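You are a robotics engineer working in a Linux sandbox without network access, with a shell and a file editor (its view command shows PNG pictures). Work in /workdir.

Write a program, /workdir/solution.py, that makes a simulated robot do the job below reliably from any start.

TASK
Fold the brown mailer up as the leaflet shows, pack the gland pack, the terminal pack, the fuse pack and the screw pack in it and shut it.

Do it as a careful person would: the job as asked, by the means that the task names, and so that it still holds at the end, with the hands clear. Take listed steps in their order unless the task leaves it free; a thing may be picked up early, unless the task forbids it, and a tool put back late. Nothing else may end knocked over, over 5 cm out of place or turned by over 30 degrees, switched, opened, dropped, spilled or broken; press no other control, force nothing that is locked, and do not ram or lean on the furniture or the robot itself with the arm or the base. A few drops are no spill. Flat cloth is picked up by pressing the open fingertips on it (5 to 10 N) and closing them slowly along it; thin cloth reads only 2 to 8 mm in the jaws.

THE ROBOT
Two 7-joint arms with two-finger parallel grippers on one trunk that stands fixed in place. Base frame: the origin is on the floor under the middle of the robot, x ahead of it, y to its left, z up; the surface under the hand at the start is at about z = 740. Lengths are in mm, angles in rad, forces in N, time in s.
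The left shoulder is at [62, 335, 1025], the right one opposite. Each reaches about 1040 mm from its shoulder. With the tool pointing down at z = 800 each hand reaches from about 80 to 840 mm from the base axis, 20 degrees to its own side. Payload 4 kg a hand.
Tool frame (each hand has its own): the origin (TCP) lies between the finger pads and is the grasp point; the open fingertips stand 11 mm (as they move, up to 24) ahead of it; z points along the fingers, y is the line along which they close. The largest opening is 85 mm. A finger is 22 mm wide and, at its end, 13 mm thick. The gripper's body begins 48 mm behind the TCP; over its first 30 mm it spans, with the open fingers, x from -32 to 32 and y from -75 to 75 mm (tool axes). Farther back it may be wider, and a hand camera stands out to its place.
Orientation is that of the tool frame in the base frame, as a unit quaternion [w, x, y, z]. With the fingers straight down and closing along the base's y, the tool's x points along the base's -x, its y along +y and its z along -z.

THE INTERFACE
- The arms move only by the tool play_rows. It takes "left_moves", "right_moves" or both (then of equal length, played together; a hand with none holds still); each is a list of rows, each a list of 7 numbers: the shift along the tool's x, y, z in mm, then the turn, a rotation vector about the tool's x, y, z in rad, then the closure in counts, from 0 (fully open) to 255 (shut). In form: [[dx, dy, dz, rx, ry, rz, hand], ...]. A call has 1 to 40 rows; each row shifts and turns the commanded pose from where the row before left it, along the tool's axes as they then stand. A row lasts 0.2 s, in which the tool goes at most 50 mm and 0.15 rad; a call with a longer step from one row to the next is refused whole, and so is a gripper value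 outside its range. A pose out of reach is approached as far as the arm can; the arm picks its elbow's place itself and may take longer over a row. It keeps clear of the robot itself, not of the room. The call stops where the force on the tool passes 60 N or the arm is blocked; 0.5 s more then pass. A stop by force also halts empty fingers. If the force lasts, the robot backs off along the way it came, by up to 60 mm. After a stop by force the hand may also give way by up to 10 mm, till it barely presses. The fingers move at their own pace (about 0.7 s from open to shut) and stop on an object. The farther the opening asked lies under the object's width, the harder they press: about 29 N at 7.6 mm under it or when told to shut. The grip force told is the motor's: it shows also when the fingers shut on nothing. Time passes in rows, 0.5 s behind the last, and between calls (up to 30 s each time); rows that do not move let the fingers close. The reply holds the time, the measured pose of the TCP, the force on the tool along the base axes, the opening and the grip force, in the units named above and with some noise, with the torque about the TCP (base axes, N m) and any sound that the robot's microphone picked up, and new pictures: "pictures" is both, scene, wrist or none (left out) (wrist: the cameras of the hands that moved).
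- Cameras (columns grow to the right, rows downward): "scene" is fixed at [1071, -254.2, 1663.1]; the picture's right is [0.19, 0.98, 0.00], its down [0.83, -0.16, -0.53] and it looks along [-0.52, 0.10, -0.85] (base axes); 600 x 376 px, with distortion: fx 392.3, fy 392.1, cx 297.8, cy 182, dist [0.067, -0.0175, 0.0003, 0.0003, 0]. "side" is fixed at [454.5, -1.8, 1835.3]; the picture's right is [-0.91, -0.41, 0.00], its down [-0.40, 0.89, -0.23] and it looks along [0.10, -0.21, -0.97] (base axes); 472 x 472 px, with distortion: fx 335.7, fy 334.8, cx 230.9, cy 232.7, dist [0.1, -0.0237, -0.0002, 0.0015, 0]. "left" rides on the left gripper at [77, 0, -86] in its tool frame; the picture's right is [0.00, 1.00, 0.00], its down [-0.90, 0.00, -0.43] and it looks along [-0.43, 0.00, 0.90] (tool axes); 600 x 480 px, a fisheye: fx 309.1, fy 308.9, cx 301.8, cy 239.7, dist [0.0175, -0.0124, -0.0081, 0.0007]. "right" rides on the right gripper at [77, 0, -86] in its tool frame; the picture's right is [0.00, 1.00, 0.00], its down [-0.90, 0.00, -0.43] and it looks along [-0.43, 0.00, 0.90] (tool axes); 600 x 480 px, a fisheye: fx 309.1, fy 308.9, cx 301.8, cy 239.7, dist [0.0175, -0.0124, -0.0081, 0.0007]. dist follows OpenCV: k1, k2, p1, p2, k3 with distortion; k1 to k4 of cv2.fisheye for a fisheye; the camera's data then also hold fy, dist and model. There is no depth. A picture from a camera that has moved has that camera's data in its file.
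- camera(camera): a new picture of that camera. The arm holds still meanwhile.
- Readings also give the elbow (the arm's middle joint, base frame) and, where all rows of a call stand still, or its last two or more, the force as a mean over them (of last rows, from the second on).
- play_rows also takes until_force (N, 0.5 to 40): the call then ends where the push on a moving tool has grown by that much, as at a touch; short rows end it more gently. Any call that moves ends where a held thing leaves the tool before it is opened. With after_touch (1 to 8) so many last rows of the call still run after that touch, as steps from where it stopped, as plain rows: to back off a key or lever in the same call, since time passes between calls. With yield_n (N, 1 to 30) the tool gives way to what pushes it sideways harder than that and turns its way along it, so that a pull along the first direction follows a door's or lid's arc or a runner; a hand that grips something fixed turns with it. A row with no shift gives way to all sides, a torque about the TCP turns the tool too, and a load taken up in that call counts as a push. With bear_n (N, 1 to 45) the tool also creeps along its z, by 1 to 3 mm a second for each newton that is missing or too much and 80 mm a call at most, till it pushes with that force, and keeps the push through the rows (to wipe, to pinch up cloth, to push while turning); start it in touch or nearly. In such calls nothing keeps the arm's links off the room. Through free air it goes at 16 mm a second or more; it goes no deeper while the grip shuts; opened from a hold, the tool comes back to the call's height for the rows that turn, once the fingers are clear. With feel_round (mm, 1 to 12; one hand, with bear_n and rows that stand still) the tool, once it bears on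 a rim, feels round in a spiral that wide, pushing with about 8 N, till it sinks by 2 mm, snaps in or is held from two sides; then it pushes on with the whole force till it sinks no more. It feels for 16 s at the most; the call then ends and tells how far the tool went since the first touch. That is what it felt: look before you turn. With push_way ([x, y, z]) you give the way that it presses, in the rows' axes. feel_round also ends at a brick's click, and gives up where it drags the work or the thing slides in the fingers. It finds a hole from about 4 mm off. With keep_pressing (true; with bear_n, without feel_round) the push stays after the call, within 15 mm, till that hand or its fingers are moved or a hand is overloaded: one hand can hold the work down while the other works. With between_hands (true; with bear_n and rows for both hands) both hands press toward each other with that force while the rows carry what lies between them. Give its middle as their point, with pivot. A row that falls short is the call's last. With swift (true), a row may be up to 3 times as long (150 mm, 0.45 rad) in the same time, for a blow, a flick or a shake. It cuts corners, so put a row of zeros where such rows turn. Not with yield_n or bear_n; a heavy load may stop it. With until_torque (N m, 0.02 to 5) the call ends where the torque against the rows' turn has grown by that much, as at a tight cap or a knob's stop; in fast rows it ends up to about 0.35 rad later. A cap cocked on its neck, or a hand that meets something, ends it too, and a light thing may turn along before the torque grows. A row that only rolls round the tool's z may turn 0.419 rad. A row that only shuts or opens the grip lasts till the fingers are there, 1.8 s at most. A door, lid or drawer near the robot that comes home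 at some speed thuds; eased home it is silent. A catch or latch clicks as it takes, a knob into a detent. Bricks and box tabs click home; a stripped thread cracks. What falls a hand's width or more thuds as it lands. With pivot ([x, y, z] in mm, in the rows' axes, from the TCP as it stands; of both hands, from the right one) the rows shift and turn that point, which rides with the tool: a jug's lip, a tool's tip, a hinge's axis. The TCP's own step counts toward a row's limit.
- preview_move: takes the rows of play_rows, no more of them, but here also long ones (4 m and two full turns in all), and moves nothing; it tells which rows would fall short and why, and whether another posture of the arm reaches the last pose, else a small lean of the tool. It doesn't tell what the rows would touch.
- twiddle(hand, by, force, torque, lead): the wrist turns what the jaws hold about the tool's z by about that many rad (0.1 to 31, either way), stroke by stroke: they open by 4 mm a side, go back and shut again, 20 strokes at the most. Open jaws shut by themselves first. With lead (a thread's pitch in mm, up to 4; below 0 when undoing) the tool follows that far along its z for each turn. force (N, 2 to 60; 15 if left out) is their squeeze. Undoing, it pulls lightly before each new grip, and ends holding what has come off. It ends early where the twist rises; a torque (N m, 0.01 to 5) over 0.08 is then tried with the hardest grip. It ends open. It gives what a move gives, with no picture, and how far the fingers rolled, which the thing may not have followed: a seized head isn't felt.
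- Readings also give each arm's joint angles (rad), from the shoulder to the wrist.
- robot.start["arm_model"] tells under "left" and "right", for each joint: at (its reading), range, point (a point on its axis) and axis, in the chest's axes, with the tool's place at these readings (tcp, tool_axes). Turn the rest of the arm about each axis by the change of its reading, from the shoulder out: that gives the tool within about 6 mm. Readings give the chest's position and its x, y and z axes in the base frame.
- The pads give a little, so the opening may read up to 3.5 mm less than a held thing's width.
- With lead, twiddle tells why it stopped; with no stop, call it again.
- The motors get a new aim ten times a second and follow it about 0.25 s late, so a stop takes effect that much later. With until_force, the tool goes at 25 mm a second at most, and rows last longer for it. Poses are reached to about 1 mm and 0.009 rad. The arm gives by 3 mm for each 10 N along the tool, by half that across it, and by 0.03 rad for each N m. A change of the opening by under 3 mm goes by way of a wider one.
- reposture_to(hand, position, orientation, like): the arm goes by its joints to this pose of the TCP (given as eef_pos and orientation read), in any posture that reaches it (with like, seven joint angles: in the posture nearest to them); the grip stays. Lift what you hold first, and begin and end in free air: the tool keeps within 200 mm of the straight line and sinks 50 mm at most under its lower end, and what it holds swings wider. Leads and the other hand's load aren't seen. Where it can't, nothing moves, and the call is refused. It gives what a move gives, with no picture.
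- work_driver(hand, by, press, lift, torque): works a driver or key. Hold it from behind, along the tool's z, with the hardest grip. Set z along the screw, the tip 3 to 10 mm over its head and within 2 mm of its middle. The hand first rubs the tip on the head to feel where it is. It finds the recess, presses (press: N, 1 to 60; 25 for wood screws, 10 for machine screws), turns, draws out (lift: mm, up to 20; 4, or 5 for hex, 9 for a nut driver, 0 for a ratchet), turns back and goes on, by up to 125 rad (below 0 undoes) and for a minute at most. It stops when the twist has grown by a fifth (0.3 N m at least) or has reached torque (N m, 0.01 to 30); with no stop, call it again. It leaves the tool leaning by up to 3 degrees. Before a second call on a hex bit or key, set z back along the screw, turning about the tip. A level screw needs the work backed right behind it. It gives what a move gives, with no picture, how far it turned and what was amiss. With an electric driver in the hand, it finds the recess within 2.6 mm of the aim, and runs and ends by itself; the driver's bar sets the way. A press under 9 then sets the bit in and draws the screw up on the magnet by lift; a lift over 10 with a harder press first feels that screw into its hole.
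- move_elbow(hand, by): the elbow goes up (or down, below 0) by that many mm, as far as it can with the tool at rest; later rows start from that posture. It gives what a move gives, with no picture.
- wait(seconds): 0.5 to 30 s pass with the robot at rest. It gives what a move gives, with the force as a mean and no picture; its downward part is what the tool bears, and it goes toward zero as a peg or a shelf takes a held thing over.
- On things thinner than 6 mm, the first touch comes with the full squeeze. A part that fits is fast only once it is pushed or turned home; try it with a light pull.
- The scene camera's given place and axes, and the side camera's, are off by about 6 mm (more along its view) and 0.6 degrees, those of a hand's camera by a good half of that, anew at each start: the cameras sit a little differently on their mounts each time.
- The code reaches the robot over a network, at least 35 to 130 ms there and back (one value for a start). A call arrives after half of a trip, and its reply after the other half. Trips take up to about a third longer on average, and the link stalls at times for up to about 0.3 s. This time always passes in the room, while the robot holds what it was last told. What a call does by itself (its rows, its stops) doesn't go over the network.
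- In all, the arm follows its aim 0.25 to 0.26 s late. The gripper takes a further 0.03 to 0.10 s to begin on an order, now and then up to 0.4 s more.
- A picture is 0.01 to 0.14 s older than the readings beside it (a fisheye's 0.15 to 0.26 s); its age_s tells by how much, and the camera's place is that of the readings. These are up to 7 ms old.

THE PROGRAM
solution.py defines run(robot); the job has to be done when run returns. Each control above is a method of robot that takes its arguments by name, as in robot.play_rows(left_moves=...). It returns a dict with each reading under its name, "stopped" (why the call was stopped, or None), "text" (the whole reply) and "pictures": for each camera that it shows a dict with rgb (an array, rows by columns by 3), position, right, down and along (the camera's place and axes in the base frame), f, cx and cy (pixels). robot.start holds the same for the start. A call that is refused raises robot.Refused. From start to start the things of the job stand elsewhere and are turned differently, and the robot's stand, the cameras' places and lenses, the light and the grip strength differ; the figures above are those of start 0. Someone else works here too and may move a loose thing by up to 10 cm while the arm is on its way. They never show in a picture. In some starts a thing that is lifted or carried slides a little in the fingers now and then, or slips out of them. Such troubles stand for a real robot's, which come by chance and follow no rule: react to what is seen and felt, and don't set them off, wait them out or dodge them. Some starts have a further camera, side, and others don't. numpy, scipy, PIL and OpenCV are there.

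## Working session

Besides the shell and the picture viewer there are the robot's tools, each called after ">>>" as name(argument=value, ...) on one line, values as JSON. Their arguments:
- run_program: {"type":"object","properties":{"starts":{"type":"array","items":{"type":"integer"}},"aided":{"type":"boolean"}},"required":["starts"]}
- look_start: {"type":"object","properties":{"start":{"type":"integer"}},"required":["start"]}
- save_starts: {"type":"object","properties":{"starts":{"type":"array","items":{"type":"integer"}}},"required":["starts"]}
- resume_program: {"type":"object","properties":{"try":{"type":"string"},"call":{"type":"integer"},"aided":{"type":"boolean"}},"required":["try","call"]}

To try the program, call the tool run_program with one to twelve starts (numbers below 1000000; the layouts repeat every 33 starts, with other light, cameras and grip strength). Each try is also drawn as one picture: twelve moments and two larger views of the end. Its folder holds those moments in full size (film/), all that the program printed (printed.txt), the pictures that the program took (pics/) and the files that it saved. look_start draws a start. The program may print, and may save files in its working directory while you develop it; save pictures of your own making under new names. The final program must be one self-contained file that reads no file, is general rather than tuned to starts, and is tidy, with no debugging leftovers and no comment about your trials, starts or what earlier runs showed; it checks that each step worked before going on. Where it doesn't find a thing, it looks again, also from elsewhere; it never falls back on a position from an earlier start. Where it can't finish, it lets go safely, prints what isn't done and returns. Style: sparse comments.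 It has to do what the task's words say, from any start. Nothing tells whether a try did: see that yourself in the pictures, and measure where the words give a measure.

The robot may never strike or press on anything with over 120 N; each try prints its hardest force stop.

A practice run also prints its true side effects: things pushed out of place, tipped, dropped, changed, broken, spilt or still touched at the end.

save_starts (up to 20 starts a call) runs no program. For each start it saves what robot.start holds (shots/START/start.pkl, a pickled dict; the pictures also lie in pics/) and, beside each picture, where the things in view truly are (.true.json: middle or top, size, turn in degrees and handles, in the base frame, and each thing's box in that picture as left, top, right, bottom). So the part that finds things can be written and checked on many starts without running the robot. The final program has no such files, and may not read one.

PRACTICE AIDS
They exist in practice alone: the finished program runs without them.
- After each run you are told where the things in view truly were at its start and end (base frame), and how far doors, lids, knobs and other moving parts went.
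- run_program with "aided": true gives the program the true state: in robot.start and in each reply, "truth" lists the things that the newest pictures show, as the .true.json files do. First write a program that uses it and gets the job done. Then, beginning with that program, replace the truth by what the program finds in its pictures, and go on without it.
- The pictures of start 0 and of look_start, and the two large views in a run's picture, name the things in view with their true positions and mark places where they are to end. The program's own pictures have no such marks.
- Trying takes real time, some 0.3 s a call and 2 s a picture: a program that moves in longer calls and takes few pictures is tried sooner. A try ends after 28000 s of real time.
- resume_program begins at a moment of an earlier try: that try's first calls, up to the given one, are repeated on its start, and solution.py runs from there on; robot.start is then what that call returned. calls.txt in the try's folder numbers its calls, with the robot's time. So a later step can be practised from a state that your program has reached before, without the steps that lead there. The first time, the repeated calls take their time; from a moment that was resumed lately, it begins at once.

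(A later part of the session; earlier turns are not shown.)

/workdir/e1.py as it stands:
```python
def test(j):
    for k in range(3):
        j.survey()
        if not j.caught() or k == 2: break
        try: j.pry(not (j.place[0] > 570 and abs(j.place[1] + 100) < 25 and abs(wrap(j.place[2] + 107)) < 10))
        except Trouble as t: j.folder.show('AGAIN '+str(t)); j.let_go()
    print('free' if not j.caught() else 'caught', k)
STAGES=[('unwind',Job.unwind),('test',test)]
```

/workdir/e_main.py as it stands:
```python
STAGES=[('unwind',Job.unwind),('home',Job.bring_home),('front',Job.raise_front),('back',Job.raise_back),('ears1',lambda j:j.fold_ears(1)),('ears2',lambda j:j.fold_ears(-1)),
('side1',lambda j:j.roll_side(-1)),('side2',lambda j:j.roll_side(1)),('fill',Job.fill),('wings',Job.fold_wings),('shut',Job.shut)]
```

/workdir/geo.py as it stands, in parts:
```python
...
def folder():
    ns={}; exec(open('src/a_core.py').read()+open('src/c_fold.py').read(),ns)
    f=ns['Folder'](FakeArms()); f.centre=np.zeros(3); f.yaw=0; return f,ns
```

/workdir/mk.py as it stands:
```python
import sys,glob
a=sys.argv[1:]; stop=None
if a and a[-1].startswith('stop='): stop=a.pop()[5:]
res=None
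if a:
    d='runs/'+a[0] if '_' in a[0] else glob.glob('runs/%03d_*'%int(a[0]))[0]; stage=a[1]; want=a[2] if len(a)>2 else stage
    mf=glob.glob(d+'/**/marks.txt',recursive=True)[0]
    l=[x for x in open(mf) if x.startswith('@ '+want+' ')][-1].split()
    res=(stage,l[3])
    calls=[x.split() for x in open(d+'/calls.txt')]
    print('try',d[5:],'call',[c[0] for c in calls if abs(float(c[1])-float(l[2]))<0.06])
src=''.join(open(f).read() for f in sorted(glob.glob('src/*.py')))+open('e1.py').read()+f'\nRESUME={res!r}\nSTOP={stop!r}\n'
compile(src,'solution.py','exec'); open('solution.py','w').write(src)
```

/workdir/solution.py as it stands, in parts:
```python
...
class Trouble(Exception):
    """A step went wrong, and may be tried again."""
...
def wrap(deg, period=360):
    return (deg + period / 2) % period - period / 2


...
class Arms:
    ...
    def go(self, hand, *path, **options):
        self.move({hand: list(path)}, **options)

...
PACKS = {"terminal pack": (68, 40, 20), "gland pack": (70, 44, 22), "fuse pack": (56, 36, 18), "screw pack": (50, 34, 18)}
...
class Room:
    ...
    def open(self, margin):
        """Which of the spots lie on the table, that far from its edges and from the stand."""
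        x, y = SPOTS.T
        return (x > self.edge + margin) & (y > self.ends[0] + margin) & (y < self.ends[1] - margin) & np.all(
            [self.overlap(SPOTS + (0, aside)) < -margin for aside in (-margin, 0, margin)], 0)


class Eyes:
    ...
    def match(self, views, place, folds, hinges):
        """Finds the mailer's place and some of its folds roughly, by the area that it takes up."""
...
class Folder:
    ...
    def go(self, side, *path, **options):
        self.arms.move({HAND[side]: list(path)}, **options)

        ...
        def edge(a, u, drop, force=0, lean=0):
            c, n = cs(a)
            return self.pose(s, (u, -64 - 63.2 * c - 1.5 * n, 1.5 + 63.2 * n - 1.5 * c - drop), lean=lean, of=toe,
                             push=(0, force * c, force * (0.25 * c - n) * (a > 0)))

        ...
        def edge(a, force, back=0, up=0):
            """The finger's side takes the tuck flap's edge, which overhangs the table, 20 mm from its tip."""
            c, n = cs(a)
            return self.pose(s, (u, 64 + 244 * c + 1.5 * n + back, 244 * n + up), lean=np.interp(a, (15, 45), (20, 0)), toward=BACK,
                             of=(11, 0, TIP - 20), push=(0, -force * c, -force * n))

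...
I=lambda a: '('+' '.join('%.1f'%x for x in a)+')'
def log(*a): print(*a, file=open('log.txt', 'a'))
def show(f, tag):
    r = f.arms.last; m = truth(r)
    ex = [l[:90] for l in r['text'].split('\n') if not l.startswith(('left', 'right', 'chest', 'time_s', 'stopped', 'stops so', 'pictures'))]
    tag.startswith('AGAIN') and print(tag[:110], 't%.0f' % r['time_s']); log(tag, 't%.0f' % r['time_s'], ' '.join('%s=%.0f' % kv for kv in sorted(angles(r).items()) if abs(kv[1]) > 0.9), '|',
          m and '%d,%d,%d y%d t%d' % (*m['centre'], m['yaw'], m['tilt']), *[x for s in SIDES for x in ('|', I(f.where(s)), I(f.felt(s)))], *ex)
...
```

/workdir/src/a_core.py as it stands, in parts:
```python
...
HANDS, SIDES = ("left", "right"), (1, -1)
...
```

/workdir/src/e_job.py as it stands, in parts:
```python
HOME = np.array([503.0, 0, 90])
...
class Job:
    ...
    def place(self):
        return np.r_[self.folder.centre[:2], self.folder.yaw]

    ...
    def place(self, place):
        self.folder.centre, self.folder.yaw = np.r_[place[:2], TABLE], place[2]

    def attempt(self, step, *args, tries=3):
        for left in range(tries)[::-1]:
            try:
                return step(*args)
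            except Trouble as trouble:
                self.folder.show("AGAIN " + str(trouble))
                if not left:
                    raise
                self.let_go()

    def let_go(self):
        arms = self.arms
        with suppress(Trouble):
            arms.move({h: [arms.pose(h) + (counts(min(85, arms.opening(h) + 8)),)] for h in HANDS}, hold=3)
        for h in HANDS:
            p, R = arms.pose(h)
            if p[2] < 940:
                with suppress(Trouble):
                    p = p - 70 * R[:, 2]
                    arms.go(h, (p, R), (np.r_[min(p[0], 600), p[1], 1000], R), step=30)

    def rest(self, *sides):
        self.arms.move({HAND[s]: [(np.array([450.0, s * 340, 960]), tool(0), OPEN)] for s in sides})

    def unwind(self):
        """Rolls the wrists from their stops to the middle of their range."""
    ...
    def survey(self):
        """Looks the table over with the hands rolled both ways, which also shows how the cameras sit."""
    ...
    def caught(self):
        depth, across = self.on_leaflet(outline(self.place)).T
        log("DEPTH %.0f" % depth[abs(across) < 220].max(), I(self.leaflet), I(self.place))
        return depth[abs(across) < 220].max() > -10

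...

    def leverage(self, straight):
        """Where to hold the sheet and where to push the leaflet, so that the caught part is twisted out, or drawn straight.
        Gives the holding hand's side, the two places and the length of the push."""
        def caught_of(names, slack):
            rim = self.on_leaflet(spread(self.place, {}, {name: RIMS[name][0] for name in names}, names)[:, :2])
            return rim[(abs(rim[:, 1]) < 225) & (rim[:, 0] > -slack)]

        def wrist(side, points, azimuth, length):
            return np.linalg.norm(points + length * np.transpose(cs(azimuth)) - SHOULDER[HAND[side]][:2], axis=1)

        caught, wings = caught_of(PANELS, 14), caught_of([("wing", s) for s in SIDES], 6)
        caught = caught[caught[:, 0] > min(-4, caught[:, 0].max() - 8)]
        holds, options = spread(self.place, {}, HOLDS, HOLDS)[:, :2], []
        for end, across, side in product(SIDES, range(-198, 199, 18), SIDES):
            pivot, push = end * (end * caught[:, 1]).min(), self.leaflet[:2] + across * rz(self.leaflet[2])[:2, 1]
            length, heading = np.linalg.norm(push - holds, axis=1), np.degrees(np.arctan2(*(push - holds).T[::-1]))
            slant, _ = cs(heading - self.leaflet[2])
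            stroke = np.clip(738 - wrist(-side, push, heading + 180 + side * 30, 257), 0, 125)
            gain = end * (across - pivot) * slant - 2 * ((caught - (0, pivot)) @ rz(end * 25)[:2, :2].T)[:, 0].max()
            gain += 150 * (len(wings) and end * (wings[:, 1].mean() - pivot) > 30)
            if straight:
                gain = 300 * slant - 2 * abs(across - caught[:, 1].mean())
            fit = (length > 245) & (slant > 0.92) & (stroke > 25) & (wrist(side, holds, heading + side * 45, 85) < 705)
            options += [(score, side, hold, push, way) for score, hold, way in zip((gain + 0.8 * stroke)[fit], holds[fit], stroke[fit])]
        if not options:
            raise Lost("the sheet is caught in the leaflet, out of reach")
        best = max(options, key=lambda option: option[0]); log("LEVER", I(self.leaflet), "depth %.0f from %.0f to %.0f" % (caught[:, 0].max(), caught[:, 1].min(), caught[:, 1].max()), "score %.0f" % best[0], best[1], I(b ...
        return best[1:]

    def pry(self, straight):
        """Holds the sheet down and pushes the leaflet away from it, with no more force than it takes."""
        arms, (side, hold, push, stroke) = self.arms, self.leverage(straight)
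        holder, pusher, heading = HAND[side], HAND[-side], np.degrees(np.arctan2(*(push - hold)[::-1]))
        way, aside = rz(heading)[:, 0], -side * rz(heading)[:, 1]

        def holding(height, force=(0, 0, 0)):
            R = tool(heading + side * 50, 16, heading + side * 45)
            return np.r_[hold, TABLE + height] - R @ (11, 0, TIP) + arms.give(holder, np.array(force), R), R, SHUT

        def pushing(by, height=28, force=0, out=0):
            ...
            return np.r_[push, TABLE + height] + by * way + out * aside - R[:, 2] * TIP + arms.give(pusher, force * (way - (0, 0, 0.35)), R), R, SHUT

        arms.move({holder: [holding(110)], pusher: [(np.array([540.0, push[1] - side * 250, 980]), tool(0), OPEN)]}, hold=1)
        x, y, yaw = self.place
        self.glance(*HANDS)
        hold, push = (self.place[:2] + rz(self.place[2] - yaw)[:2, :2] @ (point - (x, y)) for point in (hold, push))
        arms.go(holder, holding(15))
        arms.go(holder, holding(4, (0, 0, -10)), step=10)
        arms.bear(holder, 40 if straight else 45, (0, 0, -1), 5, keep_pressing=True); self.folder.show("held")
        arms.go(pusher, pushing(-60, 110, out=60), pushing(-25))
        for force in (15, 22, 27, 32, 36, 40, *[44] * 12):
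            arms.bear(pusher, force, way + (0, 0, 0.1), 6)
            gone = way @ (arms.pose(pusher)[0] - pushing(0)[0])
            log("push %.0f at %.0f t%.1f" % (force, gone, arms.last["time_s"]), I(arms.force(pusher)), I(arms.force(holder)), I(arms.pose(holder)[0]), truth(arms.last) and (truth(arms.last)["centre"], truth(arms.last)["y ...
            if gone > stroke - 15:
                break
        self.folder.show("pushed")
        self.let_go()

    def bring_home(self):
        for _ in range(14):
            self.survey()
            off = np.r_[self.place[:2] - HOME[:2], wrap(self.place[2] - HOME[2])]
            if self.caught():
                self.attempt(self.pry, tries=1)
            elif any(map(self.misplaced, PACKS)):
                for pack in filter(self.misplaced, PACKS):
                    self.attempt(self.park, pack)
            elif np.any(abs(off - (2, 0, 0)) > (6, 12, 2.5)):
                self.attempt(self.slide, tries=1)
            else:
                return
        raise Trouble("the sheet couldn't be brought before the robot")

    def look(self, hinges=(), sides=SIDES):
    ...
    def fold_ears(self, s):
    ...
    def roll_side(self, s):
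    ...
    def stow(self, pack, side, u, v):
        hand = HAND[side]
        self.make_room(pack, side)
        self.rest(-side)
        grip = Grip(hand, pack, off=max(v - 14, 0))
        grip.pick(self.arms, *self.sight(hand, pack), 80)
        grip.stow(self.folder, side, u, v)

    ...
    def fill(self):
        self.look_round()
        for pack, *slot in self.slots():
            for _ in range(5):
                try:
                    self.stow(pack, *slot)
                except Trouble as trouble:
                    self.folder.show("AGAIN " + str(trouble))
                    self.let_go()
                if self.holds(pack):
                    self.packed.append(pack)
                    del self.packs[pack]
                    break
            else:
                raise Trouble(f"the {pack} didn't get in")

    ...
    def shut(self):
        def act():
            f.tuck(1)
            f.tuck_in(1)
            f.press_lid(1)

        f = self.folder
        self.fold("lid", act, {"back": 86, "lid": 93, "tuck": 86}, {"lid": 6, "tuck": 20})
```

```bash
cd /workdir; for s in 30 6 1 28; do echo == $s; grep -E "^push|DEPTH|LEVER|AGAIN|TROUBLE" runs/078_start$s/log.txt | uniq | awk '!/^push 44/ || NR%3==0' | cut -c1-150; done
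```

```text
== 30
DEPTH 52 (855.0 -33.8 -5.2) (584.0 -102.0 252.0)
DEPTH 48 (855.0 -33.8 -5.2) (579.5 -106.3 252.5)
LEVER (855.0 -33.8 -5.2) depth 48 from -222 to -62 score 438 -1 (531.9 51.7) (871.3 145.5) 125
push 15 at 12 t38.3 (0.3 0.1 -0.1) (-11.9 -10.7 43.2) (532.3 63.8 767.8) ([582.0, -101.0, 742.0], -107.0)
push 22 at 25 t40.1 (-12.6 -1.6 4.1) (-3.1 -5.0 43.9) (538.3 66.9 767.9) ([585.0, -99.0, 742.0], -108.0)
push 27 at 34 t41.9 (-20.9 -4.0 6.3) (4.5 -0.0 42.2) (543.3 68.7 767.6) ([589.0, -97.0, 742.0], -109.0)
push 32 at 43 t43.7 (-26.9 -5.0 7.2) (9.1 1.6 42.9) (546.2 69.3 767.8) ([592.0, -96.0, 742.0], -109.0)
push 36 at 52 t45.5 (-31.1 -6.3 7.9) (13.0 3.4 42.7) (548.8 70.0 767.8) ([595.0, -96.0, 742.0], -109.0)
push 40 at 61 t47.3 (-34.5 -7.2 8.1) (16.3 5.2 43.1) (551.0 70.0 767.7) ([599.0, -95.0, 742.0], -108.0)
push 44 at 86 t52.7 (-39.5 -7.6 13.2) (19.5 5.4 44.0) (552.8 70.2 767.8) ([605.0, -94.0, 742.0], -107.0)
AGAIN stopped in row 6 (left hand): the arm was blocked; the commanded pose is now the measured one t57  | 608,-93,742 y-107 t0 | (-370.3 298.1 38.7) 
DEPTH 43 (904.5 -39.8 -17.5) (608.0 -96.0 252.0)
DEPTH 42 (904.5 -39.8 -17.5) (607.2 -95.4 252.7)
LEVER (904.5 -39.8 -17.5) depth 42 from -222 to -54 score 327 -1 (559.0 62.5) (947.8 97.6) 73
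push 15 at 10 t98.3 (-1.4 0.1 0.2) (-9.8 -9.0 42.8) (558.4 65.9 768.0) ([610.0, -91.0, 742.0], -107.0)
push 22 at 21 t100.1 (-15.0 0.1 3.7) (-0.8 -3.9 41.6) (565.2 68.3 767.8) ([615.0, -89.0, 742.0], -108.0)
push 27 at 29 t101.9 (-22.6 -0.1 5.6) (6.1 -1.2 42.7) (569.4 69.2 767.9) ([619.0, -88.0, 742.0], -109.0)
push 32 at 38 t103.7 (-28.3 -0.1 7.4) (10.7 0.5 42.5) (573.5 69.5 767.9) ([622.0, -88.0, 743.0], -109.0)
push 36 at 46 t105.5 (-32.8 -0.6 9.0) (14.2 1.7 42.9) (575.5 69.4 767.9) ([625.0, -88.0, 745.0], -109.0)
push 40 at 54 t107.3 (-37.1 0.0 10.3) (17.8 2.4 42.6) (578.3 69.3 767.8) ([628.0, -87.0, 747.0], -108.0)
push 44 at 61 t109.1 (-40.7 1.1 12.6) (20.9 2.4 42.9) (579.8 69.3 767.9) ([630.0, -87.0, 747.0], -108.0)
pushed t109 F=2 lFE=1 lOW=2 | 630,-87,747 y-108 t3 | (-295.7 329.2 37.5) (10.9 -39.3 12.6) | (154.8 -79.3 4.6) (8.4 19.2 42.9)
DEPTH 41 (948.5 -39.0 -23.0) (632.0 -90.0 252.0)
DEPTH 39 (948.5 -39.0 -23.0) (630.8 -90.2 251.1)
== 6
DEPTH 23 (858.4 54.8 6.8) (584.0 96.0 240.0)
DEPTH 25 (858.4 54.8 6.8) (584.3 87.7 241.6)
LEVER (858.4 54.8 6.8) depth 26 from -93 to 56 score 396 -1 (506.8 -24.1) (862.7 19.0) 125
push 15 at 9 t38.9 (-1.5 -0.3 0.1) (-7.9 -3.5 39.5) (501.9 -25.6 768.3) ([572.0, 86.0, 743.0], -115.0)
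push 22 at 20 t40.7 (-14.6 -1.1 3.6) (-0.1 -0.6 37.2) (508.9 -24.1 768.1) ([581.0, 87.0, 743.0], -116.0)
push 27 at 28 t42.5 (-22.2 -2.2 5.5) (7.0 1.6 37.6) (513.4 -23.4 768.1) ([587.0, 87.0, 743.0], -116.0)
push 32 at 47 t44.3 (-22.5 -1.0 5.3) (12.2 2.6 37.6) (517.0 -23.4 768.0) ([593.0, 86.0, 743.0], -118.0)
push 36 at 54 t46.1 (-32.2 -2.3 7.5) (17.5 3.7 37.4) (520.8 -23.4 768.1) ([599.0, 86.0, 743.0], -118.0)
push 40 at 61 t47.9 (-36.4 -3.5 8.2) (20.5 3.8 38.6) (522.4 -23.4 767.9) ([604.0, 86.0, 743.0], -118.0)
push 44 at 100 t53.3 (-38.0 -4.4 8.1) (21.3 2.6 38.5) (522.5 -24.5 767.9) ([638.0, 91.0, 743.0], -118.0)
pushed t55 T=2 rFE=1 rWT=2 | 649,93,743 y-118 t1 | (-117.6 382.2 46.0) (20.0 -32.3 9.1) | (-118.5 -4.4 4.4) (11.4 18.1 38.8)
DEPTH 17 (932.0 33.8 2.0) (662.0 114.0 232.0)
DEPTH 15 (932.0 33.8 2.0) (661.4 115.7 231.4)
LEVER (932.0 33.8 2.0) depth 15 from -73 to 57 score 334 -1 (498.0 -28.0) (932.6 15.8) 67
push 15 at 8 t92.8 (-2.3 -0.2 0.7) (-9.1 -5.5 40.1) (498.1 -44.6 768.1) ([656.0, 95.0, 744.0], -127.0)
push 22 at 20 t94.6 (-15.3 -0.5 3.8) (-0.6 -2.0 37.3) (505.0 -42.9 768.1) ([664.0, 97.0, 743.0], -127.0)
push 27 at 28 t96.4 (-22.7 -0.2 5.7) (6.5 0.0 37.9) (509.7 -42.3 768.0) ([670.0, 97.0, 743.0], -127.0)
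push 32 at 37 t98.2 (-28.2 0.5 6.9) (11.9 1.4 37.9) (513.8 -41.8 768.1) ([674.0, 98.0, 743.0], -127.0)
push 36 at 44 t100.0 (-33.1 0.9 8.2) (16.8 2.1 37.9) (517.1 -41.8 768.0) ([678.0, 99.0, 743.0], -127.0)
push 40 at 52 t101.8 (-37.5 2.0 9.7) (19.2 2.4 38.5) (518.3 -42.2 767.8) ([682.0, 101.0, 743.0], -127.0)
pushed t102 T=2 rIW=1 | 682,101,743 y-127 t1 | (-121.1 317.8 37.2) (21.3 -30.9 9.7) | (-197.1 -31.3 4.5) (13.6 13.8 38.5)
DEPTH 17 (958.4 -16.5 -8.8) (704.0 120.0 224.0)
DEPTH 22 (958.4 -16.5 -8.8) (712.2 116.3 222.0)
== 1
DEPTH 39 (780.5 -18.8 9.0) (596.0 -138.0 16.0)
DEPTH 37 (780.5 -18.8 9.0) (593.9 -136.7 14.8)
LEVER (780.5 -18.8 9.0) depth 37 from -127 to -6 score 391 1 (447.7 -144.3) (791.8 -89.9) 125
AGAIN stopped in row 6 (left hand): the force on the tool passed its limit at 60 N (the readings are from after the stop); the commanded pose is now t
DEPTH 48 (789.5 -18.8 5.3) (608.0 -144.0 16.0)
DEPTH 52 (789.5 -18.8 5.3) (612.3 -142.5 17.7)
LEVER (789.5 -18.8 5.3) depth 52 from -129 to -0 score 388 1 (549.4 -120.5) (796.2 -90.4) 125
push 15 at 10 t77.3 (-0.3 0.2 0.3) (-2.5 6.2 38.8) (553.4 -131.6 768.1) ([616.0, -151.0, 742.0], 18.0)
push 22 at 22 t79.1 (-13.5 -2.4 6.4) (2.1 4.8 39.6) (557.8 -131.4 768.3) ([621.0, -150.0, 742.0], 19.0)
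push 27 at 33 t81.0 (-21.2 -3.5 8.6) (6.9 4.5 39.5) (560.9 -130.3 768.4) ([629.0, -149.0, 742.0], 20.0)
push 32 at 56 t82.8 (-18.6 -1.5 7.8) (8.0 4.7 40.9) (560.5 -130.6 768.6) ([638.0, -149.0, 742.0], 20.0)
push 36 at 78 t84.7 (-22.0 -3.8 7.7) (9.2 4.7 37.5) (563.2 -130.1 768.3) ([654.0, -149.0, 742.0], 19.0)
push 40 at 97 t86.5 (-28.9 -6.9 8.8) (12.6 4.9 41.2) (565.3 -129.8 768.2) ([667.0, -150.0, 742.0], 19.0)
pushed t88 rOW=2 | 680,-149,742 y17 t1 | (-39.5 26.6 5.2) (16.9 -1.1 39.5) | (-301.3 -32.1 41.4) (36.3 -0.7 9.8)
DEPTH 47 (893.0 -24.8 4.7) (710.0 -150.0 20.0)
DEPTH 44 (893.0 -24.8 4.7) (707.2 -152.8 19.4)
== 28
DEPTH 9 (808.4 5.2 9.8) (584.0 -216.0 248.0)
DEPTH 7 (808.4 5.2 9.8) (581.7 -214.5 247.7)
LEVER (808.4 5.2 9.8) depth 8 from -222 to -167 score 388 1 (473.2 -252.1) (842.1 -189.9) 125
push 15 at 1 t36.7 (-4.1 -1.2 0.7) (-6.6 9.4 38.6) (476.9 -256.3 768.2) ([584.0, -216.0, 742.0], -112.0)
push 22 at 9 t38.5 (-16.3 -4.0 3.1) (2.0 4.6 36.9) (483.6 -257.5 768.2) ([591.0, -216.0, 742.0], -111.0)
AGAIN stopped in row 6 (left hand): the force on the tool passed its limit at 60 N (the readings are from after the stop); the commanded pose is now t
DEPTH 17 (817.4 7.5 11.7) (608.0 -216.0 248.0)
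DEPTH 13 (817.4 7.5 11.7) (604.5 -219.9 249.5)
LEVER (817.4 7.5 11.7) depth 15 from -224 to -165 score 387 1 (480.5 -254.8) (857.6 -186.4) 125
push 15 at 3 t78.1 (-3.7 -1.0 1.0) (-7.4 9.9 38.6) (483.1 -257.9 768.3) ([608.0, -220.0, 742.0], -110.0)
push 22 at 10 t79.9 (-16.3 -4.1 3.6) (0.8 4.3 37.1) (489.1 -258.8 768.1) ([614.0, -220.0, 742.0], -109.0)
push 27 at 15 t81.6 (-23.4 -5.4 5.4) (6.6 3.3 37.6) (493.5 -258.3 768.3) ([619.0, -220.0, 742.0], -109.0)
push 32 at 21 t83.4 (-28.3 -6.4 5.8) (11.7 2.3 37.9) (498.2 -257.3 768.0) ([624.0, -218.0, 742.0], -109.0)
push 36 at 26 t85.1 (-32.6 -7.2 6.6) (15.8 2.3 38.2) (501.3 -256.4 768.0) ([629.0, -217.0, 742.0], -109.0)
push 40 at 32 t86.9 (-35.6 -7.7 6.7) (18.8 2.8 38.0) (504.6 -255.3 768.4) ([635.0, -216.0, 742.0], -109.0)
push 44 at 93 t92.2 (-9.8 -1.9 2.2) (15.8 3.6 38.7) (501.2 -256.4 765.8) ([696.0, -223.0, 742.0], -105.0)
pushed t94 L=2 lLW=2 | 734,-236,742 y-101 t0 | (80.0 -83.9 2.7) (-8.6 13.1 38.7) | (188.9 334.5 40.1) (-0.9 -0.4 0.3)
DEPTH 22 (899.6 21.0 22.2) (740.0 -240.0 260.0)
DEPTH 22 (899.6 21.0 22.2) (740.7 -239.8 258.7)
```

```bash
cd /workdir
python3 - <<'E'
p='src/e_job.py'; s=open(p).read()
s=s.replace('''    def leverage(self, straight):
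        """Where to hold the sheet and where to push the leaflet, so that the caught part is twisted out, or drawn straight.''','''    def leverage(self):
        """Where to hold the sheet and where to push the leaflet, so that the caught part is twisted out.''')
s=s.replace('''            if straight:
                gain = 300 * slant - 2 * abs(across - caught[:, 1].mean())
''','')
s=s.replace("def pry(self, straight):","def pry(self):").replace("self.leverage(straight)","self.leverage()").replace("40 if straight else 45","40")
s=s.replace("for force in (15, 22, 27, 32, 36, 40, *[44] * 12):","for force in (15, 22, 27, 32, 36, *[40] * 8):")
s=s.replace('''    def bring_home(self):
        for _ in range(14):
            self.survey()
            off = np.r_[self.place[:2] - HOME[:2], wrap(self.place[2] - HOME[2])]
            if self.caught():
                self.attempt(self.pry, tries=1)
            elif any(map(self.misplaced, PACKS)):
                for pack in filter(self.misplaced, PACKS):
                    self.attempt(self.park, pack)
            elif np.any(abs(off - (2, 0, 0)) > (6, 12, 2.5)):
                self.attempt(self.slide, tries=1)
            else:
                return
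        raise Trouble("the sheet couldn't be brought before the robot")
''','''    def free_sheet(self):
        self.unwind()
        self.survey()
        for _ in range(4):
            if self.caught():
                self.attempt(self.pry)
                self.survey()
        if self.caught():
            raise Trouble("the sheet is stuck fast under the leaflet")

    def bring_home(self):
        for _ in range(14):
            off = np.r_[self.place[:2] - HOME[:2], wrap(self.place[2] - HOME[2])]
            if any(map(self.misplaced, PACKS)):
                for pack in filter(self.misplaced, PACKS):
                    any(self.attempt(self.park, pack) for _ in range(3))
            elif np.any(abs(off - (2, 0, 0)) > (6, 12, 2.5)):
                self.attempt(self.slide)
            else:
                return
            self.survey()
        raise Trouble("the sheet couldn't be brought before the robot")
''')
a=s.index('    def attempt('); b=s.index('    def let_go')
s=s[:a]+'''    def attempt(self, step, *args):
        """Whether a step went through; if not, the hands let go."""
        try:
            step(*args)
            return True
        except Trouble as trouble:
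            self.folder.show("AGAIN " + str(trouble))
            self.let_go()
            return False

'''+s[b:]
s=s.replace('''                try:
                    self.stow(pack, *slot)
                except Trouble as trouble:
                    self.folder.show("AGAIN " + str(trouble))
                    self.let_go()
''','''                self.attempt(self.stow, pack, *slot)
''')
s+='''

    def steps(self):
        return [("free the sheet", self.free_sheet),
                ("lay the sheet before the robot", self.bring_home),
                ("raise the front wall", self.raise_front),
                ("raise the back wall", self.raise_back),
                ("fold the left ears in", lambda: self.fold_ears(1)),
                ("fold the right ears in", lambda: self.fold_ears(-1)),
                ("lock the right side wall", lambda: self.roll_side(-1)),
                ("lock the left side wall", lambda: self.roll_side(1)),
                ("put the packs in", self.fill),
                ("fold the wings", self.fold_wings),
                ("shut the lid", self.shut)]


def run(robot):
    job = Job(robot)
    steps = job.steps()
    for i, (_, step) in enumerate(steps):
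        try:
            step()
        except (Trouble, Lost, robot.Refused) as trouble:
            print(f"Stopped: {trouble}. Not done: {', '.join(name for name, _ in steps[i:])}.")
            with suppress(robot.Refused):
                job.let_go()
            return
    print("The mailer is folded, packed and shut.")
'''
s=s.replace('{"lid": 6, "tuck": 20})\n\n\n    def steps','{"lid": 6, "tuck": 20})\n\n    def steps')
open(p,'w').write(s)
E
sed -i "s/('unwind',Job.unwind)/('free',Job.free_sheet)/" e_main.py; cp e_main.py e1.py
cat > mkfinal.py <<'E'
import re,glob,sys
src=''.join(open(f).read() for f in sorted(glob.glob('src/[a-y]*.py')))
dbg=r'(?:self\.show|self\.folder\.show|folder\.show|self\.report|self\.report_pack|log)\('
out=[]
for l in src.split('\n'):
    if re.match(r'\s*'+dbg,l) or re.match(r'\s*self\.debug =',l) or l.startswith('FACES ='): continue
    out.append(re.sub(r'; '+dbg+'.*$','',l))
src='\n'.join(out)
src=re.sub(r'except Trouble as trouble:\n(?![^\n]*trouble)','except Trouble:\n',src)
src='"""Folds the mailer, packs it and shuts it."""\n'+src
for w in ('show(','report','log(','truth','debug',' I('): assert w not in src,w
compile(src,'solution.py','exec'); open(sys.argv[1] if len(sys.argv)>1 else 'solution.py','w').write(src); print(len(src.split('\n')),'lines')
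E
python3 mkfinal.py /tmp/final.py; python3 -m pyflakes /tmp/final.py 2>&1 | head; tail -42 /tmp/final.py | head -14; python3 mk.py
```

```text
python3.13: No module named pyflakes
Traceback (most recent call last):
  File "/workdir/mkfinal.py", line 11, in <module>
    for w in ('show(','report','log(','truth','debug',' I('): assert w not in src,w
                                                                     ^^^^^^^^^^^^
AssertionError: log(
tail: cannot open '/tmp/final.py' for reading: No such file or directory
```

```bash
cd /workdir; sed -i "s/'log(',/' log(',/" mkfinal.py; python3 - <<'E'
p='src/e_job.py'; s=open(p).read()
s=s.replace('''{"lid": 6, "tuck": 20})
''','''{"lid": 6, "tuck": 20})
        self.rest(*SIDES)
''')
open(p,'w').write(s)
E
python3 mkfinal.py /tmp/final.py; tail -30 /tmp/final.py | head -6; python3 mk.py; cp -r src src_079
```

```text
1281 lines
        f = self.folder
        self.fold("lid", act, {"back": 86, "lid": 93, "tuck": 86}, {"lid": 6, "tuck": 20})
        self.rest(*SIDES)

    def steps(self):
        return [("free the sheet", self.free_sheet),
```

>>> run_program(starts=[44,47,51,53], aided=true)

```text
start 44: the program ran to its end; ended at 707 s after 389 calls; force stops 0; side effects: none; picture: runs/079_start44/film.png
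truly, at the start (base frame, mm): brown mailer middle [353.0, -39.0, 741.0], turned -86.0 degrees; gland pack middle [514.0, 294.0, 751.0], turned -42.0 degrees; brown mailer inside top [357.0, -39.0, 743.0], turned -86.0 degrees; terminal pack middle [503.0, -305.0, 750.0], turned -57.0 degrees; fuse pack middle [317.0, 282.0, 749.0], turned 132.0 degrees; screw pack middle [300.0, -326.0, 749.0], turned 117.0 degrees; brown mailer left lid wing middle [535.0, 88.0, 741.0], turned to 0.0 degrees (shut 90.0, open 0.0); brown mailer left back ear middle [438.0, 95.0, 741.0], turned to 0.0 degrees (shut 90.0, open 0.0); brown mailer right lid wing middle [551.0, -142.0, 741.0], turned to 0.0 degrees (shut 90.0, open 0.0); brown mailer right back ear middle [455.0, -162.0, 741.0], turned to 0.0 degrees (shut 90.0, open 0.0); brown mailer lid middle [542.0, -27.0, 741.0], turned to -0.0 degrees (shut 90.0, open 0.0); brown mailer left wall top middle [342.0, 130.0, 741.0], turned to 0.0 degrees (shut 90.0, open 0.0); brown mailer left inner wall middle [339.0, 164.0, 741.0], turned to 0.0 degrees (shut 90.0, open 0.0); brown mailer left outer wall middle [344.0, 95.0, 741.0], turned to 0.0 degrees (shut 90.0, open 0.0); brown mailer right inner wall middle [366.0, -243.0, 741.0], turned to 0.0 degrees (shut 90.0, open 0.0); brown mailer back wall middle [448.0, -33.0, 741.0], turned to -0.0 degrees (shut 90.0, open 0.0)
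truly, at the end (base frame, mm): brown mailer left wall top middle [466.0, -101.0, 804.0], turned to 90.9 degrees (shut 90.0, open 0.0); brown mailer right wall top middle [468.0, 100.0, 804.0], turned to 90.9 degrees (shut 90.0, open 0.0); brown mailer right outer wall middle [468.0, 103.0, 773.0], turned to 89.6 degrees (shut 90.0, open 0.0); brown mailer left outer wall middle [466.0, -104.0, 773.0], turned to 89.6 degrees (shut 90.0, open 0.0); brown mailer left lid wing middle [462.0, -93.0, 781.0], turned to 88.4 degrees (shut 90.0, open 0.0); brown mailer right lid wing middle [464.0, 92.0, 781.0], turned to 89.0 degrees (shut 90.0, open 0.0); brown mailer left inner wall middle [466.0, -97.0, 773.0], turned to 89.1 degrees (shut 90.0, open 0.0); brown mailer right inner wall middle [468.0, 96.0, 773.0], turned to 88.4 degrees (shut 90.0, open 0.0); brown mailer right front ear middle [503.0, 99.0, 771.0], turned to 89.6 degrees (shut 90.0, open 0.0); brown mailer lid middle [462.0, 0.0, 804.0], turned to 93.0 degrees (shut 90.0, open 0.0); brown mailer back wall middle [401.0, 0.0, 773.0], turned to 87.1 degrees (shut 90.0, open 0.0); brown mailer tuck flap middle [526.0, -1.0, 776.0], turned to 86.4 degrees (shut 90.0, open 0.0); brown mailer front wall middle [530.0, -1.0, 773.0], turned to 91.2 degrees (shut 90.0, open 0.0); leaflet middle [836.0, -177.0, 873.0], turned -101.0 degrees
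truly, parts that move: brown mailer left lid wing turns from 90 (shut) to 0 (open) degrees: 0 at the start, -0.8 to 94.6 on the way, 88.4 at the end; brown mailer left back ear turns from 90 (shut) to 0 (open) degrees: 0 at the start, -36 to 156.6 on the way, 90.1 at the end; brown mailer right lid wing turns from 90 (shut) to 0 (open) degrees: 0 at the start, 0 to 93.7 on the way, 89 at the end; brown mailer right back ear turns from 90 (shut) to 0 (open) degrees: 0 at the start, -36 to 158.6 on the way, 89.5 at the end; brown mailer lid turns from 90 (shut) to 0 (open) degrees: -0 at the start, -0 to 93 on the way, 93 at the end; brown mailer left wall top turns from 90 (shut) to 0 (open) degrees: 0 at the start, -0.4 to 98.5 on the way, 90.9 at the end; brown mailer left inner wall turns from 90 (shut) to 0 (open) degrees: 0 at the start, 0 to 109 on the way, 89.1 at the end; brown mailer left outer wall turns from 90 (shut) to 0 (open) degrees: 0 at the start, -0.1 to 90.5 on the way, 89.6 at the end
reached shut

start 47: the program ran to its end; ended at 719 s after 422 calls; force stops 0; side effects: none; picture: runs/079_start47/film.png
truly, at the start (base frame, mm): brown mailer middle [437.0, -38.0, 741.0], turned -96.0 degrees; gland pack middle [496.0, 247.0, 751.0], turned 35.0 degrees; brown mailer inside top [441.0, -39.0, 743.0], turned -96.0 degrees; terminal pack middle [546.0, -385.0, 750.0], turned 39.0 degrees; fuse pack middle [529.0, 384.0, 749.0], turned -34.0 degrees; screw pack middle [570.0, -290.0, 749.0], turned -126.0 degrees; brown mailer right back ear middle [517.0, -177.0, 741.0], turned to 0.0 degrees (shut 90.0, open 0.0); brown mailer right outer wall middle [422.0, -173.0, 741.0], turned to 0.0 degrees (shut 90.0,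 open 0.0); brown mailer right wall top middle [419.0, -207.0, 741.0], turned to 0.0 degrees (shut 90.0, open 0.0); brown mailer right inner wall middle [415.0, -241.0, 741.0], turned to 0.0 degrees (shut 90.0, open 0.0); brown mailer right lid wing middle [614.0, -174.0, 741.0], turned to 0.0 degrees (shut 90.0, open 0.0); brown mailer back wall middle [532.0, -49.0, 741.0], turned to -0.0 degrees (shut 90.0, open 0.0); brown mailer lid middle [625.0, -59.0, 741.0], turned to -0.0 degrees (shut 90.0, open 0.0); brown mailer right front ear middle [329.0, -156.0, 741.0], turned to -0.0 degrees (shut 90.0, open 0.0); brown mailer left wall top middle [455.0, 130.0, 741.0], turned to 0.0 degrees (shut 90.0, open 0.0); brown mailer left outer wall middle [452.0, 96.0, 741.0], turned to 0.0 degrees (shut 90.0, open 0.0)
truly, at the end (base frame, mm): brown mailer left wall top middle [470.0, -101.0, 804.0], turned to 93.1 degrees (shut 90.0, open 0.0); brown mailer right wall top middle [469.0, 99.0, 804.0], turned to 91.3 degrees (shut 90.0, open 0.0); brown mailer left outer wall middle [470.0, -104.0, 773.0], turned to 89.6 degrees (shut 90.0, open 0.0); brown mailer right outer wall middle [469.0, 103.0, 773.0], turned to 89.6 degrees (shut 90.0, open 0.0); brown mailer left lid wing middle [466.0, -93.0, 780.0], turned to 88.8 degrees (shut 90.0, open 0.0); brown mailer right lid wing middle [465.0, 92.0, 780.0], turned to 89.0 degrees (shut 90.0, open 0.0); brown mailer left inner wall middle [470.0, -97.0, 773.0], turned to 86.4 degrees (shut 90.0, open 0.0); brown mailer right inner wall middle [469.0, 96.0, 773.0], turned to 88.1 degrees (shut 90.0, open 0.0); brown mailer right front ear middle [503.0, 100.0, 771.0], turned to 89.6 degrees (shut 90.0, open 0.0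); brown mailer lid middle [464.0, -1.0, 804.0], turned to 93.4 degrees (shut 90.0, open 0.0); brown mailer back wall middle [404.0, -1.0, 773.0], turned to 86.9 degrees (shut 90.0, open 0.0); brown mailer tuck flap middle [528.0, 0.0, 776.0], turned to 85.9 degrees (shut 90.0, open 0.0); brown mailer front wall middle [533.0, 0.0, 773.0], turned to 91.2 degrees (shut 90.0, open 0.0)
truly, parts that move: brown mailer right back ear turns from 90 (shut) to 0 (open) degrees: 0 at the start, -27.8 to 155.3 on the way, 89.5 at the end; brown mailer right outer wall turns from 90 (shut) to 0 (open) degrees: 0 at the start, -0.1 to 90.5 on the way, 89.6 at the end; brown mailer right wall top turns from 90 (shut) to 0 (open) degrees: 0 at the start, -0.2 to 98.4 on the way, 91.3 at the end; brown mailer right inner wall turns from 90 (shut) to 0 (open) degrees: 0 at the start, 0 to 109.7 on the way, 88.1 at the end; brown mailer right lid wing turns from 90 (shut) to 0 (open) degrees: 0 at the start, -0.5 to 93.9 on the way, 89 at the end; brown mailer back wall turns from 90 (shut) to 0 (open) degrees: -0 at the start, -0 to 147.9 on the way, 86.9 at the end; brown mailer lid turns from 90 (shut) to 0 (open) degrees: -0 at the start, -0 to 93.5 on the way, 93.4 at the end; brown mailer right front ear turns from 90 (shut) to 0 (open) degrees: -0 at the start, -40.1 to 158 on the way, 89.6 at the end
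AGAIN the gland pack isn't held as it should be t50
reached shut

start 51: the program ran to its end; ended at 633 s after 343 calls; force stops 0; side effects: none; picture: runs/079_start51/film.png
truly, at the start (base frame, mm): brown mailer middle [500.0, -7.0, 742.0], turned 18.0 degrees; gland pack middle [507.0, 345.0, 751.0], turned -37.0 degrees; brown mailer inside top [498.0, -3.0, 743.0], turned 18.0 degrees; terminal pack middle [372.0, -362.0, 750.0], turned -13.0 degrees; fuse pack middle [477.0, 480.0, 749.0], turned 174.0 degrees; screw pack middle [580.0, -378.0, 749.0], turned 27.0 degrees; brown mailer right lid wing middle [549.0, 210.0, 742.0], turned to 0.0 degrees (shut 90.0, open 0.0); brown mailer lid middle [440.0, 173.0, 742.0], turned to 0.0 degrees (shut 90.0, open 0.0); brown mailer front wall middle [530.0, -98.0, 742.0], turned to 0.2 degrees (shut 90.0, open 0.0); brown mailer left front ear middle [407.0, -137.0, 742.0], turned to 0.0 degrees (shut 90.0, open 0.0); brown mailer right back ear middle [592.0, 123.0, 742.0], turned to -0.0 degrees (shut 90.0, open 0.0); brown mailer tuck flap middle [411.0, 258.0, 742.0], turned to 0.0 degrees (shut 90.0, open 0.0); brown mailer back wall middle [470.0, 84.0, 742.0], turned to -0.0 degrees (shut 90.0, open 0.0); brown mailer left lid wing middle [330.0, 137.0, 742.0], turned to 0.0 degrees (shut 90.0, open 0.0); brown mailer left outer wall middle [372.0, -50.0, 742.0], turned to -0.0 degrees (shut 90.0, open 0.0); brown mailer right front ear middle [651.0, -56.0, 742.0], turned to 0.1 degrees (shut 90.0, open 0.0)
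truly, at the end (base frame, mm): brown mailer middle [468.0, 2.0, 741.0], turned 89.0 degrees; brown mailer right wall top middle [470.0, 102.0, 804.0], turned to 92.3 degrees (shut 90.0, open 0.0); brown mailer left wall top middle [466.0, -98.0, 804.0], turned to 90.6 degrees (shut 90.0, open 0.0); brown mailer right outer wall middle [470.0, 106.0, 773.0], turned to 89.6 degrees (shut 90.0, open 0.0); brown mailer right lid wing middle [466.0, 95.0, 781.0], turned to 88.9 degrees (shut 90.0, open 0.0); brown mailer left outer wall middle [466.0, -101.0, 773.0], turned to 89.6 degrees (shut 90.0, open 0.0); brown mailer right inner wall middle [470.0, 98.0, 773.0], turned to 87.0 degrees (shut 90.0, open 0.0); brown mailer left lid wing middle [462.0, -90.0, 782.0], turned to 88.8 degrees (shut 90.0, open 0.0); brown mailer right front ear middle [505.0, 102.0, 771.0], turned to 89.6 degrees (shut 90.0, open 0.0); brown mailer lid middle [462.0, 2.0, 805.0], turned to 93.1 degrees (shut 90.0, open 0.0); brown mailer back wall middle [402.0, 3.0, 773.0], turned to 86.3 degrees (shut 90.0, open 0.0); brown mailer tuck flap middle [526.0, 1.0, 778.0], turned to 86.2 degrees (shut 90.0, open 0.0); brown mailer front wall middle [531.0, 1.0, 773.0], turned to 90.9 degrees (shut 90.0, open 0.0); leaflet middle [799.0, 185.0, 873.0], turned -74.0 degrees
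truly, parts that move: brown mailer right lid wing turns from 90 (shut) to 0 (open) degrees: 0 at the start, 0 to 94.6 on the way, 88.9 at the end; brown mailer lid turns from 90 (shut) to 0 (open) degrees: 0 at the start, 0 to 93.1 on the way, 93.1 at the end; brown mailer front wall turns from 90 (shut) to 0 (open) degrees: 0.2 at the start, 0 to 147.1 on the way, 90.9 at the end; brown mailer left front ear turns from 90 (shut) to 0 (open) degrees: 0 at the start, -27.9 to 160.7 on the way, 90 at the end; brown mailer right back ear turns from 90 (shut) to 0 (open) degrees: -0 at the start, -34.1 to 155.7 on the way, 89.5 at the end; brown mailer tuck flap turns from 90 (shut) to 0 (open) degrees: 0 at the start, 0 to 126.2 on the way, 86.2 at the end; brown mailer back wall turns from 90 (shut) to 0 (open) degrees: -0 at the start, -0 to 149.4 on the way, 86.3 at the end; brown mailer left lid wing turns from 90 (shut) to 0 (open) degrees: 0 at the start, -0.2 to 95.3 on the way, 88.8 at the end
reached shut

start 53: the program ran to its end; ended at 642 s after 365 calls; force stops 0; side effects: none; picture: runs/079_start53/film.png
truly, at the start (base frame, mm): brown mailer middle [437.0, -33.0, 741.0], turned -69.0 degrees; gland pack middle [513.0, 200.0, 751.0], turned 32.0 degrees; brown mailer inside top [441.0, -31.0, 743.0], turned -69.0 degrees; terminal pack middle [401.0, -300.0, 750.0], turned 8.0 degrees; fuse pack middle [315.0, 366.0, 749.0], turned -2.0 degrees; screw pack middle [636.0, -440.0, 749.0], turned -120.0 degrees; brown mailer left back ear middle [479.0, 121.0, 741.0], turned to 0.0 degrees (shut 90.0, open 0.0); brown mailer left lid wing middle [574.0, 143.0, 741.0], turned to 0.0 degrees (shut 90.0, open 0.0); brown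 mailer right inner wall middle [510.0, -223.0, 741.0], turned to 0.0 degrees (shut 90.0, open 0.0); brown mailer right wall top middle [498.0, -191.0, 741.0], turned to 0.0 degrees (shut 90.0, open 0.0); brown mailer right outer wall middle [485.0, -159.0, 741.0], turned to 0.0 degrees (shut 90.0, open 0.0); brown mailer left wall top middle [377.0, 126.0, 741.0], turned to 0.0 degrees (shut 90.0, open 0.0); brown mailer left outer wall middle [389.0, 94.0, 741.0], turned to 0.0 degrees (shut 90.0, open 0.0); brown mailer left inner wall middle [364.0, 158.0, 741.0], turned to 0.0 degrees (shut 90.0, open 0.0); brown mailer right front ear middle [395.0, -186.0, 741.0], turned to -0.0 degrees (shut 90.0, open 0.0); brown mailer lid middle [614.0, 35.0, 741.0], turned to -0.0 degrees (shut 90.0, open 0.0)
truly, at the end (base frame, mm): brown mailer middle [467.0, 1.0, 741.0], turned 90.0 degrees; brown mailer right wall top middle [467.0, 101.0, 804.0], turned to 92.4 degrees (shut 90.0, open 0.0); brown mailer left wall top middle [467.0, -99.0, 804.0], turned to 92.6 degrees (shut 90.0, open 0.0); brown mailer right outer wall middle [467.0, 105.0, 773.0], turned to 89.6 degrees (shut 90.0, open 0.0); brown mailer left outer wall middle [467.0, -102.0, 773.0], turned to 89.6 degrees (shut 90.0, open 0.0); brown mailer left lid wing middle [464.0, -91.0, 781.0], turned to 88.7 degrees (shut 90.0, open 0.0); brown mailer right lid wing middle [464.0, 94.0, 781.0], turned to 88.9 degrees (shut 90.0, open 0.0); brown mailer left inner wall middle [467.0, -95.0, 773.0], turned to 87.0 degrees (shut 90.0, open 0.0); brown mailer right inner wall middle [467.0, 97.0, 773.0], turned to 87.0 degrees (shut 90.0, open 0.0); brown mailer right front ear middle [502.0, 101.0,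 771.0], turned to 89.6 degrees (shut 90.0, open 0.0); brown mailer lid middle [462.0, 1.0, 805.0], turned to 92.7 degrees (shut 90.0, open 0.0); brown mailer back wall middle [401.0, 1.0, 773.0], turned to 86.9 degrees (shut 90.0, open 0.0); brown mailer tuck flap middle [526.0, 1.0, 777.0], turned to 86.7 degrees (shut 90.0, open 0.0); brown mailer front wall middle [531.0, 1.0, 773.0], turned to 91.0 degrees (shut 90.0, open 0.0)
truly, parts that move: brown mailer left back ear turns from 90 (shut) to 0 (open) degrees: 0 at the start, -33.6 to 156.5 on the way, 90 at the end; brown mailer left lid wing turns from 90 (shut) to 0 (open) degrees: 0 at the start, -0.5 to 94.4 on the way, 88.7 at the end; brown mailer right inner wall turns from 90 (shut) to 0 (open) degrees: 0 at the start, 0 to 109.3 on the way, 87 at the end; brown mailer right wall top turns from 90 (shut) to 0 (open) degrees: 0 at the start, 0 to 98.6 on the way, 92.4 at the end; brown mailer right outer wall turns from 90 (shut) to 0 (open) degrees: 0 at the start, 0 to 90.4 on the way, 89.6 at the end; brown mailer left wall top turns from 90 (shut) to 0 (open) degrees: 0 at the start, -0.4 to 98.5 on the way, 92.6 at the end; brown mailer left outer wall turns from 90 (shut) to 0 (open) degrees: 0 at the start, -0.1 to 90.5 on the way, 89.6 at the end; brown mailer left inner wall turns from 90 (shut) to 0 (open) degrees: 0 at the start, 0 to 108.8 on the way, 87 at the end
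reached shut
```

```bash
cd /workdir; for s in 44 47 51 53; do echo == $s; grep -E "DEPTH|AGAIN|TROUBLE|HOLDS" runs/079_start$s/log.txt | uniq | cut -c1-70 | tr '\n' ';'; echo; done
```

```text
== 44
DEPTH -95 (744.1 -157.5 -12.5) (350.0 -36.0 272.0);DEPTH -91 (744.1 -157.5 -12.5) (353.6 -39.9 273.6);DEPTH -96 (745.9 -159.0 -10.8) (350.0 -36.0 272.0);DEPTH -84 (745.9 -156.0 -10.8) (446.0 0.0 0.0);DEPTH -121 (744.5 -156.0 -10.7) (500.0 0.0 92.0);HOLDS gland pack (0.6 1.2);HOLDS screw pack (1.0 0.7);HOLDS fuse pack (0.8 1.9);HOLDS terminal pack (1.1 0.5);
== 47
DEPTH -57 (796.6 -88.5 -6.2) (434.0 -42.0 264.0);DEPTH -55 (796.6 -88.5 -6.2) (435.9 -38.7 263.9);AGAIN the gland pack isn't held as it should be t50  | 437,-38,741 y-9;DEPTH -64 (802.9 -92.2 -6.0) (434.0 -36.0 264.0);DEPTH -83 (802.9 -90.0 -6.2) (494.0 18.0 196.0);DEPTH -71 (802.6 -93.8 -6.0) (500.0 6.0 184.0);DEPTH -170 (802.0 -92.2 -6.0) (500.0 0.0 92.0);HOLDS gland pack (0.6 1.2);HOLDS screw pack (0.9 0.8);HOLDS fuse pack (1.0 1.8);HOLDS terminal pack (1.0 0.6);
== 51
DEPTH -14 (715.1 159.0 16.5) (500.0 -6.0 20.0);DEPTH -15 (715.1 159.0 16.5) (500.2 -7.1 18.3);DEPTH -8 (710.4 155.2 16.2) (500.0 -6.0 20.0);DEPTH -89 (710.4 155.2 16.0) (506.0 0.0 92.0);HOLDS gland pack (0.6 1.1);HOLDS screw pack (0.8 0.6);HOLDS fuse pack (0.7 1.2);HOLDS terminal pack (1.1 0.6);
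== 53
DEPTH -44 (775.5 -60.0 -12.2) (434.0 -36.0 292.0);DEPTH -40 (775.5 -60.0 -12.2) (436.5 -32.3 291.0);DEPTH -40 (777.4 -61.5 -11.8) (440.0 -36.0 292.0);DEPTH -67 (777.4 -58.5 -11.8) (476.0 0.0 0.0);DEPTH -127 (775.9 -62.2 -11.7) (506.0 0.0 92.0);HOLDS gland pack (0.7 1.2);HOLDS screw pack (1.0 0.8);HOLDS fuse pack (0.7 1.2);HOLDS terminal pack (1.0 0.6);
```

View /workdir/runs/079_start51/film.png

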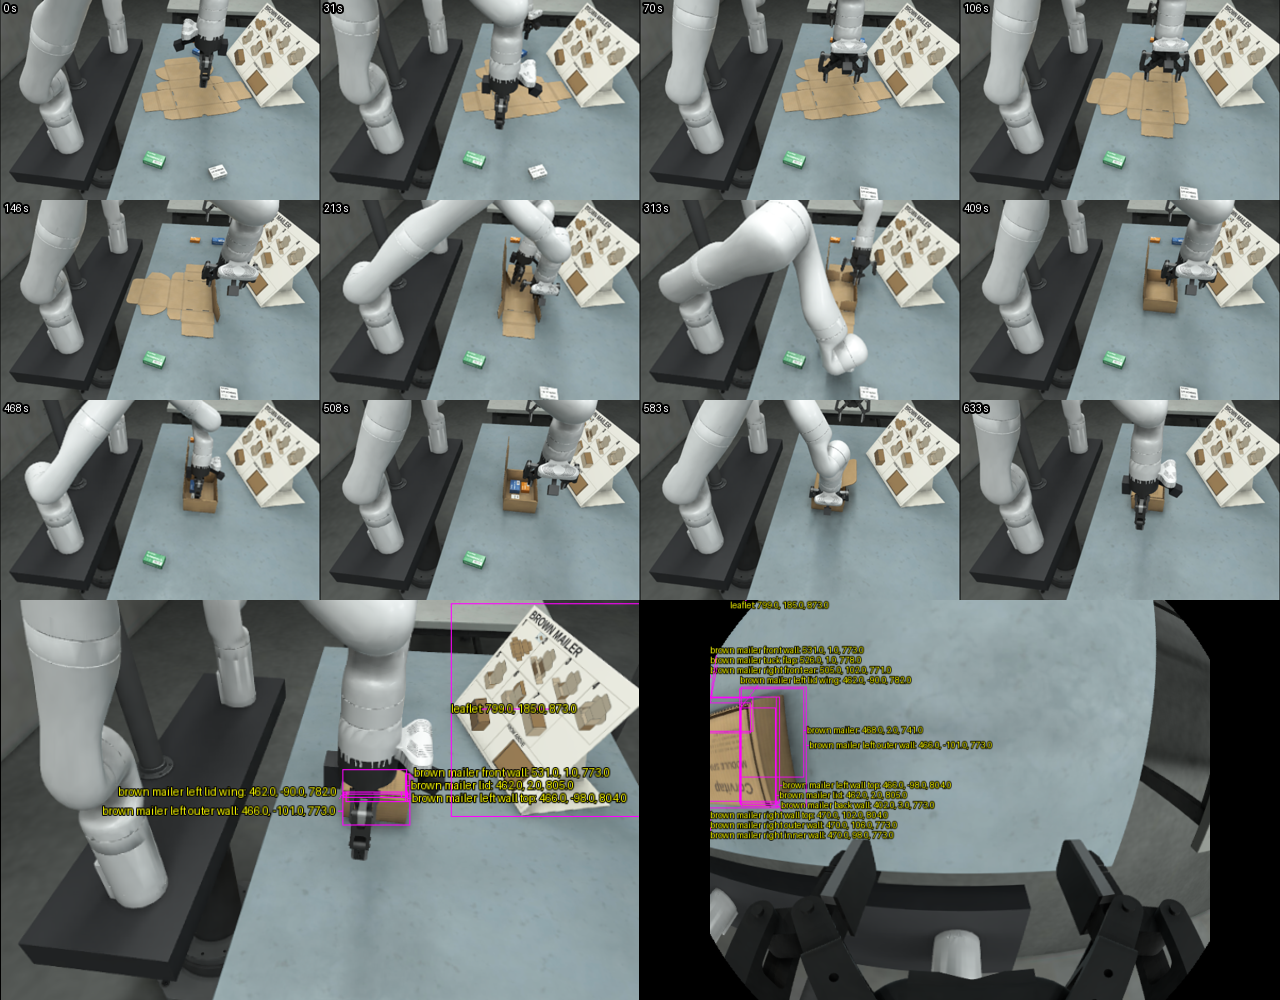

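```bash
cd /workdir; sed -i 's/return depth\[abs(across) < 220\].max() > -10/return depth[abs(across) < 220].max() > -3/' src/e_job.py; python3 mkfinal.py
```

```text
1281 lines
```

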